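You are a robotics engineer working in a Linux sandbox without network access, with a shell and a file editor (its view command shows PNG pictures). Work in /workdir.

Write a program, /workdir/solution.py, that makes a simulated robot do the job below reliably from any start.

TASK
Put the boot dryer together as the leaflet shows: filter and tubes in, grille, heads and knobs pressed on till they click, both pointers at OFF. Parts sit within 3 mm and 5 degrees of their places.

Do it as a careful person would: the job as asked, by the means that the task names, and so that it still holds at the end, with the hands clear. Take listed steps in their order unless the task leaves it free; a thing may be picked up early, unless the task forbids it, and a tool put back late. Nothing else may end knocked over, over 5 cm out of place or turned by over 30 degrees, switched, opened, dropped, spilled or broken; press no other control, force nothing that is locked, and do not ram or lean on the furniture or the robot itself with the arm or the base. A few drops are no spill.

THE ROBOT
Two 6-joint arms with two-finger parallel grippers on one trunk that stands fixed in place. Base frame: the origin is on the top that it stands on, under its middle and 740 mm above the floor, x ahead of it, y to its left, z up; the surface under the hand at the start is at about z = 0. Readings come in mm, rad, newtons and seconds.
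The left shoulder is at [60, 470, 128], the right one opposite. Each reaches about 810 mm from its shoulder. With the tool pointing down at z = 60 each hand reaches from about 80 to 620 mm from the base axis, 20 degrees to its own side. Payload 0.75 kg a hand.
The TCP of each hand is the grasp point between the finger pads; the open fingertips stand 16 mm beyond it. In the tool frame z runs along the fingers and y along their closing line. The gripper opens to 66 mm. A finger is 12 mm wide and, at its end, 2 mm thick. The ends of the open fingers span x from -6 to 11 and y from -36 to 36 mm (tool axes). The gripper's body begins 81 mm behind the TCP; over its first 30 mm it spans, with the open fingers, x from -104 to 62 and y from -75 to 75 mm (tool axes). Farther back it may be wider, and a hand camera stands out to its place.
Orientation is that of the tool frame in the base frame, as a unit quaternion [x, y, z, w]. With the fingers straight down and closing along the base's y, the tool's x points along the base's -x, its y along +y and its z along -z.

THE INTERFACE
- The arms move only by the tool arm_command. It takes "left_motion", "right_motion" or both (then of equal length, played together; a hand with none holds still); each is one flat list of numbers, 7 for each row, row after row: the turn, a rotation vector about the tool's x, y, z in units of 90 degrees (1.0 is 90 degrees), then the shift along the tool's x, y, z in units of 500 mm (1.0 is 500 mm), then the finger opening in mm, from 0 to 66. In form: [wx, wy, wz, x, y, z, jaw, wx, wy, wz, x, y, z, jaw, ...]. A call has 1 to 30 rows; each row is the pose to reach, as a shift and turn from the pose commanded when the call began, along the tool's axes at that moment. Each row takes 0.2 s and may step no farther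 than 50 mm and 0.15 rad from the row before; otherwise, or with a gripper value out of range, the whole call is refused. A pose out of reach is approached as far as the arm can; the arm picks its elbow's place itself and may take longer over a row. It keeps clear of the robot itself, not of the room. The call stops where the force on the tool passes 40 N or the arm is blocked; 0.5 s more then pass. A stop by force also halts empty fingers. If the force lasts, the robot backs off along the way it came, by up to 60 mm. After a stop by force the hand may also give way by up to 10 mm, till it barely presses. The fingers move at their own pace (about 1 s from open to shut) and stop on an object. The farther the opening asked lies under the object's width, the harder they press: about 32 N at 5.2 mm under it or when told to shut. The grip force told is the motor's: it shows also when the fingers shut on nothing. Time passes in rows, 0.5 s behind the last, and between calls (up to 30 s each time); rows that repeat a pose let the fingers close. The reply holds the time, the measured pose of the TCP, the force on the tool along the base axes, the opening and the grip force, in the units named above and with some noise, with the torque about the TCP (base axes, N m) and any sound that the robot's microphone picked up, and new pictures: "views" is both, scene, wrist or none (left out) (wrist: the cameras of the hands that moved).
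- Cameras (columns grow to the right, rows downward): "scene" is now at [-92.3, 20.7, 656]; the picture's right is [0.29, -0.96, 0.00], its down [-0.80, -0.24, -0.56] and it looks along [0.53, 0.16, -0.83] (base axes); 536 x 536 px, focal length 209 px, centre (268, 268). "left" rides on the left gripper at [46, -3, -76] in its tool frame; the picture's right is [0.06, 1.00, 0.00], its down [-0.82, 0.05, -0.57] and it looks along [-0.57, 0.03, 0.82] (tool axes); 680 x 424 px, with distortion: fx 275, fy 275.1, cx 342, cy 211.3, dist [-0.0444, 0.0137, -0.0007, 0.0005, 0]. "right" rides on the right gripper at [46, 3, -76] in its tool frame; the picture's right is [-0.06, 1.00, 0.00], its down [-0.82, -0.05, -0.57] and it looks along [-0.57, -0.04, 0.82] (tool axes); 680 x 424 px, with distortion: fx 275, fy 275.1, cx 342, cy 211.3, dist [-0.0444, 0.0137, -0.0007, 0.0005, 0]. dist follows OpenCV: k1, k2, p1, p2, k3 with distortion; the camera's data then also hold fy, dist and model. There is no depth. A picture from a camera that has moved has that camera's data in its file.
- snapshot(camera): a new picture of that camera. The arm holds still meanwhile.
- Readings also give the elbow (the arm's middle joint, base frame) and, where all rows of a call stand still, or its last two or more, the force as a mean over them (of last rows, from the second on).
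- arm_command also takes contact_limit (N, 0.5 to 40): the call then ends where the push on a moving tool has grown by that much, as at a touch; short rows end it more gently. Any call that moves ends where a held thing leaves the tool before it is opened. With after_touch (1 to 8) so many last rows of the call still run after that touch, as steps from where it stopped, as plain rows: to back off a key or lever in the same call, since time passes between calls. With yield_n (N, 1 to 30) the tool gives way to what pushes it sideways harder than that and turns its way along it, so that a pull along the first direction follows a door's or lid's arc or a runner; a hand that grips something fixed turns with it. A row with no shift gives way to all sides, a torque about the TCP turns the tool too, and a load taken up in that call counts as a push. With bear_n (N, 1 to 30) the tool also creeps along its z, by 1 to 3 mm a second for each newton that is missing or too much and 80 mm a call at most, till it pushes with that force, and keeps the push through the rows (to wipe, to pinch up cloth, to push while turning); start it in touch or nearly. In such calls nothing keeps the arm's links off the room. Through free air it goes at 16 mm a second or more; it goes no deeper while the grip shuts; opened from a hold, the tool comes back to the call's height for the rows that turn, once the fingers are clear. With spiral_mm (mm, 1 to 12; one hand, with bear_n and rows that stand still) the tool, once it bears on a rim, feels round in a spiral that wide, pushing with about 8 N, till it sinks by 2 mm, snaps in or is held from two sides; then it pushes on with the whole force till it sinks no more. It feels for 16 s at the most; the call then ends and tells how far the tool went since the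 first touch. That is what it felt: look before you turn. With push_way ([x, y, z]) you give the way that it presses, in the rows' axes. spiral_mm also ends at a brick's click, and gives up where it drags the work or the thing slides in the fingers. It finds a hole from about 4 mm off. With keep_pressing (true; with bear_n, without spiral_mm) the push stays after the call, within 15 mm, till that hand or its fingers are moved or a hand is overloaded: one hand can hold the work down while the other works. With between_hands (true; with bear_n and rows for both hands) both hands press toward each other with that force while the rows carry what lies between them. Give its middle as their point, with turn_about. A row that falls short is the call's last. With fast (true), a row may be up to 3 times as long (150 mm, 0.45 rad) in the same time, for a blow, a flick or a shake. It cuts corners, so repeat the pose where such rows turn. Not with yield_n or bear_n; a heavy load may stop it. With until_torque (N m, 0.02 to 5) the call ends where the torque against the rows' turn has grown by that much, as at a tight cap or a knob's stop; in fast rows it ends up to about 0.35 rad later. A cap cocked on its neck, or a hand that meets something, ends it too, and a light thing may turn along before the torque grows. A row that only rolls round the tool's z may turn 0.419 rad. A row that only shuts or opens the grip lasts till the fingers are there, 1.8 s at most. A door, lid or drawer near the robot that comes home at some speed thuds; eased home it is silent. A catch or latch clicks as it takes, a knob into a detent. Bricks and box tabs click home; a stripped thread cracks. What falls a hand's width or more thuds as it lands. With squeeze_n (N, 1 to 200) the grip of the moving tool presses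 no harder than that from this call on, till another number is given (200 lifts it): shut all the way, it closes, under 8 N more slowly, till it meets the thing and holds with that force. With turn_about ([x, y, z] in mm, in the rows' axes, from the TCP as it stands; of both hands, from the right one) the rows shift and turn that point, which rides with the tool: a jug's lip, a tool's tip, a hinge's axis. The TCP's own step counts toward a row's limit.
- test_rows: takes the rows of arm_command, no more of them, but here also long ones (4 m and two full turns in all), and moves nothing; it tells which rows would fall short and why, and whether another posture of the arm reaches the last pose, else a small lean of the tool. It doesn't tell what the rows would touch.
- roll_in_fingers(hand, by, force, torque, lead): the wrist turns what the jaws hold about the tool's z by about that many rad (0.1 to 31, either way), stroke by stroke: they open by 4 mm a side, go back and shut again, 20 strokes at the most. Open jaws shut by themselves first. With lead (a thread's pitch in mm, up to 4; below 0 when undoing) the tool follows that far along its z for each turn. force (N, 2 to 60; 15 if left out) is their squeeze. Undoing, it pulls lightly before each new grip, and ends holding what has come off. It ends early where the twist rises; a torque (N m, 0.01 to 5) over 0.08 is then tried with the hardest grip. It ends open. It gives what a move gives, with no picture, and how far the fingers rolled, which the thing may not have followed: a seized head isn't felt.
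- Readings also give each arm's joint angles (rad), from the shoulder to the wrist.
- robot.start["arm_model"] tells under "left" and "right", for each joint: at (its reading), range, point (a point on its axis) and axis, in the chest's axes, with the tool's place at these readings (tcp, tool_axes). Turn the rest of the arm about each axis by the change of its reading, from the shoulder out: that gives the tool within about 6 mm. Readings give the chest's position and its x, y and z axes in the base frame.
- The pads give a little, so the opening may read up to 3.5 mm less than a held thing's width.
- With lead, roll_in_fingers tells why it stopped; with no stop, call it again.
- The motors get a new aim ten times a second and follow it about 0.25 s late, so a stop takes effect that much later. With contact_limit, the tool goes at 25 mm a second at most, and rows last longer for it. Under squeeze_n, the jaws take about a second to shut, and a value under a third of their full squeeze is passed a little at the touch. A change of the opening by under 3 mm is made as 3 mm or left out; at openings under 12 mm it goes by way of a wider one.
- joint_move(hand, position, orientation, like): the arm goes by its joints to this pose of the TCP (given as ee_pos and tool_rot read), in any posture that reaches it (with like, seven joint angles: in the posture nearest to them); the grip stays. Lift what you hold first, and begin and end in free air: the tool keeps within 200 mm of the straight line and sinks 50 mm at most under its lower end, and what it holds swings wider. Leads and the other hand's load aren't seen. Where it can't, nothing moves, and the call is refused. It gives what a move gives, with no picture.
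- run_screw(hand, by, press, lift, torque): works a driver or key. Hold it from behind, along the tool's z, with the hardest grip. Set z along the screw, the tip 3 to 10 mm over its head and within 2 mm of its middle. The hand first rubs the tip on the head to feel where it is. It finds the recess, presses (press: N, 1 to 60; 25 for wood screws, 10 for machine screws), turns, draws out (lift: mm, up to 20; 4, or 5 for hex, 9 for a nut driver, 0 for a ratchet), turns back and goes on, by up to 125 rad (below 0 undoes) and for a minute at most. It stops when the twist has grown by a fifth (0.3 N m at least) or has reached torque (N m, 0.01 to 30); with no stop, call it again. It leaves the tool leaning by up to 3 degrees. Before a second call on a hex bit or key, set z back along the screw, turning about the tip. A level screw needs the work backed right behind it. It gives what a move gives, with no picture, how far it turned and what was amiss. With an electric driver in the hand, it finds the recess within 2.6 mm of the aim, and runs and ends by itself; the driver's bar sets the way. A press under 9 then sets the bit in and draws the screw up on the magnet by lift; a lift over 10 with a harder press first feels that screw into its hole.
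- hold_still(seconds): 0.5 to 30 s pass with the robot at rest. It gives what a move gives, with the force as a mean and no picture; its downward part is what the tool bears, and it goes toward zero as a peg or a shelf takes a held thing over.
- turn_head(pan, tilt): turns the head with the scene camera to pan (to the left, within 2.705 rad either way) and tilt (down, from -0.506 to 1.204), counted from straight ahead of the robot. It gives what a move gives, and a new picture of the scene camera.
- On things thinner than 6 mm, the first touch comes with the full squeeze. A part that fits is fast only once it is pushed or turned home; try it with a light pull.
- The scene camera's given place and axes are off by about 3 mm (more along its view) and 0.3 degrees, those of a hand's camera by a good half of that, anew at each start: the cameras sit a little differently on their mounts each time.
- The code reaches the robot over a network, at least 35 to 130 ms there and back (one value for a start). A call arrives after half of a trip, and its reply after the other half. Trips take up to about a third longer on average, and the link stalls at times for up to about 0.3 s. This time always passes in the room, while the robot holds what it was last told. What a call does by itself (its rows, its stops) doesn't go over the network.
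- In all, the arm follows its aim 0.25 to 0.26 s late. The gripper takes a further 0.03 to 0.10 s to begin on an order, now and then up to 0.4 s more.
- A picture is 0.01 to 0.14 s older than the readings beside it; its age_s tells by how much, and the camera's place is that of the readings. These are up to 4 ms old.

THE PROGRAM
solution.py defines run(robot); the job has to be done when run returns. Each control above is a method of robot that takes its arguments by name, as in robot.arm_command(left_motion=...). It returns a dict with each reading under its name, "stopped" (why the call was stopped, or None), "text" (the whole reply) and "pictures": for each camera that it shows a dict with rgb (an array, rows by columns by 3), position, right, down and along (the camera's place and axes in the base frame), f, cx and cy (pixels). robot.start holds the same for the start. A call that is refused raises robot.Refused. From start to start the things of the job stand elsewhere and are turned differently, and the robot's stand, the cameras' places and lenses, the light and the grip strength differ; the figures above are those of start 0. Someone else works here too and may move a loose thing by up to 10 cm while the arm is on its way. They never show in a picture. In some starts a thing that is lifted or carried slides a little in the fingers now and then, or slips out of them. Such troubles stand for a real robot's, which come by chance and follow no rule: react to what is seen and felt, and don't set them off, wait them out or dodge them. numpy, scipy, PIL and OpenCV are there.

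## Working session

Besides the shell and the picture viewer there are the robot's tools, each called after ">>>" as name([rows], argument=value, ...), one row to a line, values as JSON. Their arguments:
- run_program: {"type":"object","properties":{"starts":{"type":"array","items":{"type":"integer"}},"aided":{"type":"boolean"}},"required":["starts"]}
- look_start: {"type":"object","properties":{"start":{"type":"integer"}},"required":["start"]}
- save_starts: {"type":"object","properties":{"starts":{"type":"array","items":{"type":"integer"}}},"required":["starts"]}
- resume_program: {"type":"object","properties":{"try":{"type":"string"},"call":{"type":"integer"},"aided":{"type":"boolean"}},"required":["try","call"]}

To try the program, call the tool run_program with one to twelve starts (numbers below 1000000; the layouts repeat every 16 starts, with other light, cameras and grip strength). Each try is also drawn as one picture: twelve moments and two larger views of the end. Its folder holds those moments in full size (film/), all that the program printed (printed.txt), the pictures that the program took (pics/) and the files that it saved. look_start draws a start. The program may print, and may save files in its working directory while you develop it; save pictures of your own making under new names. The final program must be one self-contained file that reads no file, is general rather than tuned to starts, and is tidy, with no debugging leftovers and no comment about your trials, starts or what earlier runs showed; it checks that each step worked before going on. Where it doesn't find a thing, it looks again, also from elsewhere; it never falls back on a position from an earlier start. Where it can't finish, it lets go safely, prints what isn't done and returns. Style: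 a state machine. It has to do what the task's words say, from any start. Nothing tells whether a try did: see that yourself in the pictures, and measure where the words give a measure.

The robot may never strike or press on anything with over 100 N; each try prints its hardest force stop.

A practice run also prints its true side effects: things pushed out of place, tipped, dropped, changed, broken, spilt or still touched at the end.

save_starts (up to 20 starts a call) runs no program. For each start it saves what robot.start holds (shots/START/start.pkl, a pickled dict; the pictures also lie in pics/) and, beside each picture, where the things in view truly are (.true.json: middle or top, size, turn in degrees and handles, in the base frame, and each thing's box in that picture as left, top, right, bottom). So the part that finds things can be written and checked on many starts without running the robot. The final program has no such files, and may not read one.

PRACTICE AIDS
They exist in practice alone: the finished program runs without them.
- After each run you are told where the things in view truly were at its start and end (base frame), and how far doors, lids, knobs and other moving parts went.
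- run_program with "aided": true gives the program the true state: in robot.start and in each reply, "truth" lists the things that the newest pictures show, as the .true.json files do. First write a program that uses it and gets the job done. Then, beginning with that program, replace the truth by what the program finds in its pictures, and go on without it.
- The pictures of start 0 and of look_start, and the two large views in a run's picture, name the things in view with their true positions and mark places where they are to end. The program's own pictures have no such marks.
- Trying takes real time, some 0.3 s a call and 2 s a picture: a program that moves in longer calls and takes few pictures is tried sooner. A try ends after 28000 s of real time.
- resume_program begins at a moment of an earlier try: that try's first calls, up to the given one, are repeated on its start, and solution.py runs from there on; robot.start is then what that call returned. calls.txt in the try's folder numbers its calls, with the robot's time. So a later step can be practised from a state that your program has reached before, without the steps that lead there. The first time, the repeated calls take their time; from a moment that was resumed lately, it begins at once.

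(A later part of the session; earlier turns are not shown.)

>>> run_program(starts=[112,113,114,115,116,117,118,119,120,121,122,123], aided=false)

```text
start 112: the program ran to its end; ended at 885 s after 626 calls; force stops 0; side effects: none; picture: runs/034_start112/film.png
truly, at the start (base frame, mm): dryer base middle [438.0, 13.0, 44.0], turned -92.0 degrees; air filter middle [209.0, 228.0, 11.0], turned 125.0 degrees; boot tube middle [352.0, 393.0, 83.0], turned 51.0 degrees; boot tube middle [412.0, 269.0, 83.0], turned 98.0 degrees; glove tube middle [326.0, 319.0, 55.0], turned -92.0 degrees; glove tube middle [293.0, 238.0, 55.0], turned -90.0 degrees; filter grille middle [257.0, -7.0, 14.0], turned -120.0 degrees; heat knob middle [304.0, -85.0, 11.0], turned 12.0 degrees; timer knob middle [272.0, -186.0, 11.0], turned -135.0 degrees; boot head middle [211.0, 138.0, 25.0], turned -123.0 degrees; boot head middle [271.0, 396.0, 25.0], turned 120.0 degrees; glove head middle [86.0, -184.0, 23.0], turned 52.0 degrees; glove head middle [125.0, -52.0, 23.0], turned 101.0 degrees; leaflet middle [655.0, 50.0, 133.0], turned -92.0 degrees
truly, at the end (base frame, mm): dryer base middle [438.0, 13.0, 44.0], turned -92.0 degrees; boot tube middle [485.0, 71.0, 149.0], turned 18.0 degrees; boot tube middle [480.0, -49.0, 149.0], turned -165.0 degrees; glove tube middle [448.0, 136.0, 121.0], turned -166.0 degrees; glove tube middle [438.0, -111.0, 121.0], turned 135.0 degrees; filter grille middle [402.0, 14.0, 80.0], turned -105.0 degrees; heat knob middle [395.0, 83.0, 77.0], turned -92.0 degrees; timer knob middle [389.0, -53.0, 77.0], turned -93.0 degrees; boot head middle [480.0, -49.0, 240.0], turned -143.0 degrees; boot head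 middle [485.0, 71.0, 240.0], turned -165.0 degrees; glove head middle [438.0, -111.0, 183.0], turned 7.0 degrees; glove head middle [448.0, 136.0, 183.0], turned 143.0 degrees
The boot dryer is put together.

start 113: the program ran to its end; ended at 858 s after 559 calls; force stops 0; side effects: none; picture: runs/034_start113/film.png
truly, at the start (base frame, mm): dryer base middle [260.0, 55.0, 44.0], turned -135.0 degrees; air filter middle [266.0, 369.0, 11.0], turned -117.0 degrees; boot tube middle [366.0, 536.0, 83.0], turned 61.0 degrees; boot tube middle [461.0, 244.0, 83.0], turned 43.0 degrees; glove tube middle [417.0, 341.0, 55.0], turned 66.0 degrees; glove tube middle [365.0, 308.0, 55.0], turned -159.0 degrees; filter grille middle [114.0, 152.0, 14.0], turned -44.0 degrees; heat knob middle [-31.0, 212.0, 11.0], turned -61.0 degrees; timer knob middle [-78.0, 147.0, 11.0], turned -2.0 degrees; boot head middle [185.0, 308.0, 25.0], turned -52.0 degrees; boot head middle [246.0, 496.0, 25.0], turned -4.0 degrees; glove head middle [-59.0, -147.0, 23.0], turned 107.0 degrees; glove head middle [51.0, 252.0, 23.0], turned 26.0 degrees; leaflet middle [531.0, -461.0, 133.0], turned 45.0 degrees
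truly, at the end (base frame, mm): dryer base middle [260.0, 55.0, 44.0], turned -135.0 degrees; air filter middle [235.0, 80.0, 77.0], turned -72.0 degrees; boot tube middle [335.0, 65.0, 149.0], turned -14.0 degrees; boot tube middle [250.0, -19.0, 149.0], turned 4.0 degrees; glove tube middle [176.0, -35.0, 121.0], turned 16.0 degrees; glove tube middle [352.0, 139.0, 121.0], turned 150.0 degrees; filter grille middle [235.0, 81.0, 80.0], turned -23.0 degrees; heat knob middle [276.0, 136.0, 77.0], turned -136.0 degrees; timer knob middle [180.0, 40.0, 77.0], turned -135.0 degrees; boot head middle [335.0, 65.0, 240.0], turned -176.0 degrees; boot head middle [249.0, -19.0, 240.0], turned 161.0 degrees; glove head middle [176.0, -35.0, 184.0], turned 45.0 degrees; glove head middle [352.0, 139.0, 184.0], turned 178.0 degrees; leaflet middle [531.0, -461.0, 133.0], turned 45.0 degrees
The boot dryer is put together.

start 114: the program ran to its end; ended at 843 s after 566 calls; force stops 0; side effects: none; picture: runs/034_start114/film.png
truly, at the start (base frame, mm): dryer base middle [441.0, 57.0, 44.0], turned -86.0 degrees; air filter middle [182.0, 279.0, 11.0], turned 13.0 degrees; boot tube middle [374.0, 430.0, 83.0], turned -67.0 degrees; boot tube middle [498.0, 292.0, 83.0], turned -99.0 degrees; glove tube middle [363.0, 337.0, 55.0], turned -31.0 degrees; glove tube middle [412.0, 275.0, 55.0], turned -64.0 degrees; filter grille middle [123.0, 61.0, 14.0], turned 107.0 degrees; heat knob middle [287.0, -127.0, 11.0], turned 146.0 degrees; timer knob middle [143.0, -41.0, 11.0], turned 176.0 degrees; boot head middle [287.0, 102.0, 25.0], turned -26.0 degrees; boot head middle [249.0, 402.0, 25.0], turned 57.0 degrees; glove head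 middle [261.0, -199.0, 23.0], turned 70.0 degrees; glove head middle [246.0, 25.0, 23.0], turned 88.0 degrees; leaflet middle [670.0, 43.0, 133.0], turned -89.0 degrees
truly, at the end (base frame, mm): dryer base middle [441.0, 57.0, 44.0], turned -86.0 degrees; boot tube middle [481.0, 121.0, 149.0], turned -104.0 degrees; boot tube middle [490.0, 1.0, 149.0], turned -82.0 degrees; glove tube middle [455.0, -66.0, 121.0], turned -151.0 degrees; glove tube middle [437.0, 181.0, 121.0], turned -71.0 degrees; filter grille middle [405.0, 55.0, 80.0], turned 141.0 degrees; heat knob middle [390.0, 122.0, 77.0], turned -86.0 degrees; timer knob middle [400.0, -14.0, 77.0], turned -87.0 degrees; boot head middle [490.0, 1.0, 240.0], turned -5.0 degrees; boot head middle [481.0, 121.0, 240.0], turned -64.0 degrees; glove head middle [455.0, -66.0, 183.0], turned -172.0 degrees; glove head middle [437.0, 181.0, 183.0], turned 134.0 degrees
The boot dryer is put together.

start 115: the program ran to its end; ended at 827 s after 578 calls; force stops 0; side effects: none; picture: runs/034_start115/film.png
truly, at the start (base frame, mm): dryer base middle [409.0, 42.0, 44.0], turned -90.0 degrees; air filter middle [273.0, 184.0, 11.0], turned 108.0 degrees; boot tube middle [197.0, 471.0, 83.0], turned -168.0 degrees; boot tube middle [403.0, 245.0, 83.0], turned -102.0 degrees; glove tube middle [293.0, 434.0, 55.0], turned 82.0 degrees; glove tube middle [366.0, 322.0, 55.0], turned -41.0 degrees; filter grille middle [257.0, 58.0, 14.0], turned 30.0 degrees; heat knob middle [254.0, -43.0, 11.0], turned -75.0 degrees; timer knob middle [202.0, -159.0, 11.0], turned -122.0 degrees; boot head middle [155.0, 211.0, 25.0], turned -72.0 degrees; boot head middle [254.0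, 303.0, 25.0], turned -47.0 degrees; glove head middle [172.0, -240.0, 23.0], turned -52.0 degrees; glove head middle [160.0, 13.0, 23.0], turned -77.0 degrees; leaflet middle [641.0, 123.0, 133.0], turned -96.0 degrees
truly, at the end (base frame, mm): dryer base middle [409.0, 42.0, 44.0], turned -90.0 degrees; boot tube middle [454.0, -17.0, 149.0], turned -7.0 degrees; boot tube middle [453.0, 103.0, 149.0], turned -108.0 degrees; glove tube middle [413.0, 167.0, 121.0], turned 47.0 degrees; glove tube middle [415.0, -82.0, 121.0], turned 38.0 degrees; filter grille middle [373.0, 42.0, 80.0], turned 25.0 degrees; heat knob middle [362.0, 110.0, 77.0], turned -88.0 degrees; timer knob middle [363.0, -26.0, 77.0], turned -89.0 degrees; boot head middle [455.0, -17.0, 240.0], turned -114.0 degrees; boot head middle [453.0, 103.0, 240.0], turned -163.0 degrees; glove head middle [415.0, -82.0, 183.0], turned 52.0 degrees; glove head middle [413.0, 167.0, 184.0], turned -47.0 degrees
lift: the right arm is held up
recover: the right arm is held up
recover: the right arm is held up
The boot dryer is put together.

start 116: the program ran to its end; ended at 831 s after 573 calls; force stops 0; side effects: none; picture: runs/034_start116/film.png
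truly, at the start (base frame, mm): dryer base middle [432.0, 11.0, 44.0], turned -84.0 degrees; air filter middle [133.0, 246.0, 11.0], turned 25.0 degrees; boot tube middle [294.0, 461.0, 83.0], turned 109.0 degrees; boot tube middle [522.0, 313.0, 83.0], turned 80.0 degrees; glove tube middle [364.0, 336.0, 55.0], turned 16.0 degrees; glove tube middle [287.0, 258.0, 55.0], turned -5.0 degrees; filter grille middle [180.0, 57.0, 14.0], turned -147.0 degrees; heat knob middle [230.0, -156.0, 11.0], turned -29.0 degrees; timer knob middle [230.0, -260.0, 11.0], turned 176.0 degrees; boot head middle [279.0, 168.0, 25.0], turned -91.0 degrees; boot head middle [217.0, 318.0, 25.0], turned 156.0 degrees; glove head middle [49.0, -157.0, 23.0], turned -119.0 degrees; glove head middle [227.0, -31.0, 23.0], turned 169.0 degrees; leaflet middle [658.0, -47.0, 133.0], turned -89.0 degrees
truly, at the end (base frame, mm): dryer base middle [432.0, 11.0, 44.0], turned -84.0 degrees; boot tube middle [483.0, -45.0, 149.0], turned 9.0 degrees; boot tube middle [471.0, 75.0, 149.0], turned 66.0 degrees; glove tube middle [449.0, -112.0, 121.0], turned 98.0 degrees; glove tube middle [425.0, 135.0, 121.0], turned 5.0 degrees; filter grille middle [396.0, 7.0, 80.0], turned -159.0 degrees; heat knob middle [379.0, 74.0, 77.0], turned -86.0 degrees; timer knob middle [393.0, -62.0, 77.0], turned -85.0 degrees; boot head middle [483.0, -45.0, 240.0], turned -94.0 degrees; boot head middle [471.0, 75.0, 240.0], turned 50.0 degrees; glove head middle [449.0, -112.0, 183.0], turned 72.0 degrees; glove head middle [425.0, 135.0, 183.0], turned -156.0 degrees
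The boot dryer is put together.

start 117: the program ran to its end; ended at 965 s after 647 calls; force stops 0; side effects: none; picture: runs/034_start117/film.png
truly, at the start (base frame, mm): dryer base middle [407.0, 2.0, 44.0], turned 92.0 degrees; air filter middle [194.0, 235.0, 11.0], turned -54.0 degrees; boot tube middle [217.0, 364.0, 83.0], turned 97.0 degrees; boot tube middle [406.0, 273.0, 83.0], turned 121.0 degrees; glove tube middle [259.0, 282.0, 55.0], turned 87.0 degrees; glove tube middle [223.0, 150.0, 55.0], turned 145.0 degrees; filter grille middle [241.0, 43.0, 14.0], turned 14.0 degrees; heat knob middle [167.0, -105.0, 11.0], turned -76.0 degrees; timer knob middle [234.0, -127.0, 11.0], turned -162.0 degrees; boot head middle [144.0, -26.0, 25.0], turned -56.0 degrees; boot head middle [101.0, 256.0, 25.0], turned -42.0 degrees; glove head middle [116.0, -216.0, 23.0], turned 177.0 degrees; glove head middle [235.0, -66.0, 23.0], turned 10.0 degrees; leaflet middle [622.0, -57.0, 133.0], turned -88.0 degrees
truly, at the end (base frame, mm): dryer base middle [407.0, 2.0, 44.0], turned 92.0 degrees; boot tube middle [361.0, 60.0, 149.0], turned 80.0 degrees; boot tube middle [365.0, -59.0, 149.0], turned 83.0 degrees; glove tube middle [398.0, 126.0, 121.0], turned -105.0 degrees; glove tube middle [407.0, -122.0, 121.0], turned 122.0 degrees; filter grille middle [443.0, 3.0, 80.0], turned -38.0 degrees; heat knob middle [456.0, -64.0, 77.0], turned 91.0 degrees; timer knob middle [451.0, 72.0, 77.0], turned 93.0 degrees; boot head middle [365.0, -59.0, 240.0], turned -96.0 degrees; boot head middle [360.0, 60.0, 240.0], turned 110.0 degrees; glove head middle [407.0, -121.0, 184.0], turned -176.0 degrees; glove head middle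 [398.0, 126.0, 183.0], turned -54.0 degrees
The boot dryer is put together.

start 118: the program ran to its end; ended at 855 s after 586 calls; force stops 0; side effects: none; picture: runs/034_start118/film.png
truly, at the start (base frame, mm): dryer base middle [431.0, 46.0, 44.0], turned -90.0 degrees; air filter middle [236.0, 188.0, 11.0], turned -54.0 degrees; boot tube middle [315.0, 479.0, 83.0], turned -80.0 degrees; boot tube middle [380.0, 303.0, 83.0], turned -79.0 degrees; glove tube middle [268.0, 329.0, 55.0], turned 137.0 degrees; glove tube middle [166.0, 188.0, 55.0], turned 46.0 degrees; filter grille middle [254.0, 37.0, 14.0], turned -111.0 degrees; heat knob middle [121.0, 26.0, 11.0], turned 163.0 degrees; timer knob middle [163.0, -108.0, 11.0], turned 40.0 degrees; boot head middle [129.0, 108.0, 25.0], turned -120.0 degrees; boot head middle [157.0, 315.0, 25.0], turned -49.0 degrees; glove head middle [262.0, -178.0, 23.0], turned -118.0 degrees; glove head middle [276.0, -93.0, 23.0], turned -62.0 degrees; leaflet middle [641.0, 70.0, 133.0], turned -89.0 degrees
truly, at the end (base frame, mm): dryer base middle [431.0, 46.0, 44.0], turned -90.0 degrees; boot tube middle [475.0, -14.0, 149.0], turned 171.0 degrees; boot tube middle [476.0, 105.0, 149.0], turned -98.0 degrees; glove tube middle [436.0, 169.0, 121.0], turned 128.0 degrees; glove tube middle [434.0, -78.0, 121.0], turned 8.0 degrees; filter grille middle [395.0, 46.0, 80.0], turned -107.0 degrees; heat knob middle [385.0, 114.0, 77.0], turned -91.0 degrees; timer knob middle [384.0, -22.0, 77.0], turned -92.0 degrees; boot head middle [476.0, -14.0, 240.0], turned 150.0 degrees; boot head middle [476.0, 105.0, 240.0], turned 89.0 degrees; glove head middle [435.0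, -78.0, 183.0], turned -173.0 degrees; glove head middle [436.0, 169.0, 183.0], turned -55.0 degrees
The boot dryer is put together.

start 119: the program ran to its end; ended at 789 s after 572 calls; force stops 0; side effects: none; picture: runs/034_start119/film.png
truly, at the start (base frame, mm): dryer base middle [253.0, 66.0, 44.0], turned -128.0 degrees; air filter middle [294.0, 334.0, 11.0], turned 39.0 degrees; boot tube middle [543.0, 462.0, 83.0], turned 177.0 degrees; boot tube middle [422.0, 223.0, 83.0], turned -154.0 degrees; glove tube middle [357.0, 264.0, 55.0], turned 74.0 degrees; glove tube middle [363.0, 371.0, 55.0], turned 85.0 degrees; filter grille middle [130.0, 242.0, 14.0], turned -138.0 degrees; heat knob middle [32.0, 93.0, 11.0], turned -176.0 degrees; timer knob middle [-25.0, 202.0, 11.0], turned 143.0 degrees; boot head middle [189.0, 297.0, 25.0], turned -124.0 degrees; boot head middle [350.0, 492.0, 25.0], turned -144.0 degrees; glove head middle [-95.0, 146.0, 23.0], turned -128.0 degrees; glove head middle [52.0, 182.0, 23.0], turned -133.0 degrees; leaflet middle [531.0, -461.0, 133.0], turned 45.0 degrees
truly, at the end (base frame, mm): dryer base middle [252.0, 66.0, 44.0], turned -128.0 degrees; air filter middle [224.0, 89.0, 77.0], turned -29.0 degrees; boot tube middle [251.0, -9.0, 149.0], turned 107.0 degrees; boot tube middle [325.0, 86.0, 149.0], turned -179.0 degrees; glove tube middle [181.0, -35.0, 121.0], turned 27.0 degrees; glove tube middle [332.0, 162.0, 121.0], turned 67.0 degrees; filter grille middle [224.0, 88.0, 80.0], turned 154.0 degrees; heat knob middle [257.0, 148.0, 77.0], turned -127.0 degrees; timer knob middle [175.0, 41.0, 77.0], turned -127.0 degrees; boot head middle [252.0, -9.0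, 240.0], turned -12.0 degrees; boot head middle [325.0, 86.0, 240.0], turned 161.0 degrees; glove head middle [181.0, -35.0, 183.0], turned -76.0 degrees; glove head middle [332.0, 162.0, 184.0], turned -96.0 degrees; leaflet middle [531.0, -461.0, 133.0], turned 45.0 degrees
stroke: the part slipped out of the fingers
The boot dryer is put together.

start 120: the program ran to its end; ended at 1030 s after 667 calls; force stops 0; side effects: none; picture: runs/034_start120/film.png
truly, at the start (base frame, mm): dryer base middle [372.0, 100.0, 44.0], turned -82.0 degrees; air filter middle [63.0, 226.0, 11.0], turned -128.0 degrees; boot tube middle [258.0, 341.0, 20.0], turned -145.0 degrees; boot tube middle [433.0, 339.0, 83.0], turned 18.0 degrees; glove tube middle [324.0, 438.0, 16.0], turned -67.0 degrees; glove tube middle [364.0, 355.0, 55.0], turned -80.0 degrees; filter grille middle [81.0, 70.0, 14.0], turned -91.0 degrees; heat knob middle [121.0, -49.0, 11.0], turned -71.0 degrees; timer knob middle [215.0, -61.0, 11.0], turned 21.0 degrees; boot head middle [212.0, 236.0, 25.0], turned -80.0 degrees; boot head middle [215.0, 316.0, 25.0], turned -2.0 degrees; glove head middle [215.0, -221.0, 23.0], turned -143.0 degrees; glove head middle [201.0, 136.0, 23.0], turned 172.0 degrees
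truly, at the end (base frame, mm): dryer base middle [372.0, 100.0, 44.0], turned -82.0 degrees; boot tube middle [425.0, 46.0, 149.0], turned 124.0 degrees; boot tube middle [409.0, 165.0, 149.0], turned 6.0 degrees; glove tube middle [394.0, -23.0, 121.0], turned -77.0 degrees; glove tube middle [361.0, 224.0, 121.0], turned -90.0 degrees; filter grille middle [337.0, 95.0, 80.0], turned -52.0 degrees; heat knob middle [318.0, 161.0, 77.0], turned -84.0 degrees; timer knob middle [336.0, 26.0, 77.0], turned -83.0 degrees; boot head middle [425.0, 46.0, 240.0], turned -163.0 degrees; boot head middle [409.0, 165.0, 240.0], turned -123.0 degrees; glove head middle [394.0, -23.0, 183.0], turned -162.0 degrees; glove head middle [361.0, 223.0, 183.0], turned -175.0 degrees
take: the air filter isn't where it was
The boot dryer is put together.

start 121: the program ran to its end; ended at 869 s after 573 calls; force stops 0; side effects: none; picture: runs/034_start121/film.png
truly, at the start (base frame, mm): dryer base middle [427.0, 27.0, 44.0], turned -98.0 degrees; air filter middle [194.0, 76.0, 11.0], turned 176.0 degrees; boot tube middle [364.0, 387.0, 83.0], turned -152.0 degrees; boot tube middle [416.0, 240.0, 83.0], turned -72.0 degrees; glove tube middle [253.0, 294.0, 55.0], turned -70.0 degrees; glove tube middle [348.0, 282.0, 55.0], turned -71.0 degrees; filter grille middle [155.0, -18.0, 14.0], turned -79.0 degrees; heat knob middle [265.0, -21.0, 11.0], turned 128.0 degrees; timer knob middle [205.0, -139.0, 11.0], turned 139.0 degrees; boot head middle [142.0, 148.0, 25.0], turned -170.0 degrees; boot head middle [168.0, 289.0, 25.0], turned 115.0 degrees; glove head middle [70.0, -222.0, 23.0], turned -59.0 degrees; glove head middle [273.0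, 70.0, 23.0], turned -12.0 degrees; leaflet middle [662.0, 65.0, 133.0], turned -92.0 degrees
truly, at the end (base frame, mm): dryer base middle [427.0, 27.0, 44.0], turned -98.0 degrees; boot tube middle [463.0, -38.0, 149.0], turned -73.0 degrees; boot tube middle [480.0, 80.0, 149.0], turned -72.0 degrees; glove tube middle [414.0, -96.0, 121.0], turned 152.0 degrees; glove tube middle [450.0, 149.0, 121.0], turned -110.0 degrees; filter grille middle [391.0, 32.0, 80.0], turned -45.0 degrees; heat knob middle [391.0, 101.0, 77.0], turned -100.0 degrees; timer knob middle [371.0, -33.0, 77.0], turned -99.0 degrees; boot head middle [463.0, -38.0, 240.0], turned 126.0 degrees; boot head middle [481.0, 80.0, 240.0], turned 40.0 degrees; glove head middle [414.0, -96.0, 183.0], turned -157.0 degrees; glove head middle [450.0, 148.0, 184.0], turned 9.0 degrees
The boot dryer is put together.

start 122: the program ran to its end; ended at 786 s after 562 calls; force stops 0; side effects: none; picture: runs/034_start122/film.png
truly, at the start (base frame, mm): dryer base middle [361.0, 88.0, 44.0], turned -91.0 degrees; air filter middle [44.0, 193.0, 11.0], turned 8.0 degrees; boot tube middle [287.0, 490.0, 83.0], turned 126.0 degrees; boot tube middle [431.0, 310.0, 83.0], turned 124.0 degrees; glove tube middle [333.0, 415.0, 55.0], turned -91.0 degrees; glove tube middle [206.0, 264.0, 55.0], turned -89.0 degrees; filter grille middle [195.0, 85.0, 14.0], turned -93.0 degrees; heat knob middle [185.0, -43.0, 11.0], turned -52.0 degrees; timer knob middle [277.0, -158.0, 11.0], turned -28.0 degrees; boot head middle [107.0, 108.0, 25.0], turned -142.0 degrees; boot head middle [214.0, 357.0, 25.0], turned 176.0 degrees; glove head middle [245.0, -269.0, 23.0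], turned -48.0 degrees; glove head middle [117.0, -21.0, 23.0], turned -156.0 degrees; leaflet middle [587.0, 140.0, 133.0], turned -92.0 degrees
truly, at the end (base frame, mm): dryer base middle [361.0, 88.0, 44.0], turned -91.0 degrees; air filter middle [326.0, 89.0, 77.0], turned 48.0 degrees; boot tube middle [408.0, 147.0, 149.0], turned 72.0 degrees; boot tube middle [405.0, 27.0, 149.0], turned 116.0 degrees; glove tube middle [364.0, -36.0, 121.0], turned 36.0 degrees; glove tube middle [369.0, 212.0, 121.0], turned -71.0 degrees; filter grille middle [325.0, 89.0, 80.0], turned -87.0 degrees; heat knob middle [317.0, 157.0, 77.0], turned -90.0 degrees; timer knob middle [314.0, 21.0, 77.0], turned -91.0 degrees; boot head middle [409.0, 146.0, 241.0], turned -101.0 degrees; boot head middle [405.0, 27.0, 240.0], turned -95.0 degrees; glove head middle [364.0, -36.0, 183.0], turned 93.0 degrees; glove head middle [369.0, 212.0, 183.0], turned -116.0 degrees
The boot dryer is put together.

start 123: the program ran to its end; ended at 845 s after 589 calls; force stops 0; side effects: none; picture: runs/034_start123/film.png
truly, at the start (base frame, mm): dryer base middle [435.0, 41.0, 44.0], turned -100.0 degrees; air filter middle [257.0, 196.0, 11.0], turned -16.0 degrees; boot tube middle [486.0, 402.0, 83.0], turned -114.0 degrees; boot tube middle [397.0, 272.0, 83.0], turned -14.0 degrees; glove tube middle [332.0, 343.0, 55.0], turned -9.0 degrees; glove tube middle [268.0, 310.0, 55.0], turned -44.0 degrees; filter grille middle [264.0, 108.0, 14.0], turned -76.0 degrees; heat knob middle [272.0, -133.0, 11.0], turned -27.0 degrees; timer knob middle [171.0, -140.0, 11.0], turned 95.0 degrees; boot head middle [164.0, 160.0, 25.0], turned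 -172.0 degrees; boot head middle [88.0, 272.0, 25.0], turned -77.0 degrees; glove head middle [127.0, -63.0, 23.0], turned -115.0 degrees; glove head middle [197.0, -31.0, 23.0], turned -84.0 degrees; leaflet middle [669.0, 61.0, 133.0], turned -89.0 degrees
truly, at the end (base frame, mm): dryer base middle [435.0, 41.0, 44.0], turned -100.0 degrees; boot tube middle [489.0, 93.0, 149.0], turned -141.0 degrees; boot tube middle [469.0, -25.0, 149.0], turned 74.0 degrees; glove tube middle [418.0, -82.0, 121.0], turned 49.0 degrees; glove tube middle [461.0, 162.0, 121.0], turned -74.0 degrees; filter grille middle [399.0, 47.0, 80.0], turned -67.0 degrees; heat knob middle [401.0, 116.0, 77.0], turned -102.0 degrees; timer knob middle [378.0, -18.0, 77.0], turned -100.0 degrees; boot head middle [469.0, -25.0, 240.0], turned 111.0 degrees; boot head middle [489.0, 93.0, 240.0], turned 62.0 degrees; glove head middle [418.0, -82.0, 183.0], turned -178.0 degrees; glove head middle [461.0, 162.0, 183.0], turned -16.0 degrees
The boot dryer is put together.
```

```bash
cd /workdir && cmp solution.py /tmp/final_v1.py && echo same && wc -l solution.py && ls runs | tail -15 && for s in 115 119 120; do echo "== $s"; cat runs/034_start$s/printed.txt; ls runs/034_start$s | head -20; done
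```

```text
same
2157 solution.py
032_start88
032_start90
033_start0
034_start112
034_start113
034_start114
034_start115
034_start116
034_start117
034_start118
034_start119
034_start120
034_start121
034_start122
034_start123
== 115
lift: the right arm is held up
recover: the right arm is held up
recover: the right arm is held up
The boot dryer is put together.
calls.txt
film
film.png
pics
printed.txt
solution.py
== 119
stroke: the part slipped out of the fingers
The boot dryer is put together.
calls.txt
film
film.png
pics
printed.txt
solution.py
== 120
take: the air filter isn't where it was
The boot dryer is put together.
calls.txt
film
film.png
pics
printed.txt
solution.py
```

```bash
cd /workdir; wc -l src/*.py
```

```text
   153 src/a_geometry.py
   176 src/b_shapes.py
   230 src/c_vision.py
   285 src/d_finding.py
   246 src/e_arm.py
   276 src/f_plan.py
   160 src/g_bench.py
   631 src/h_job.py
  2157 total
```

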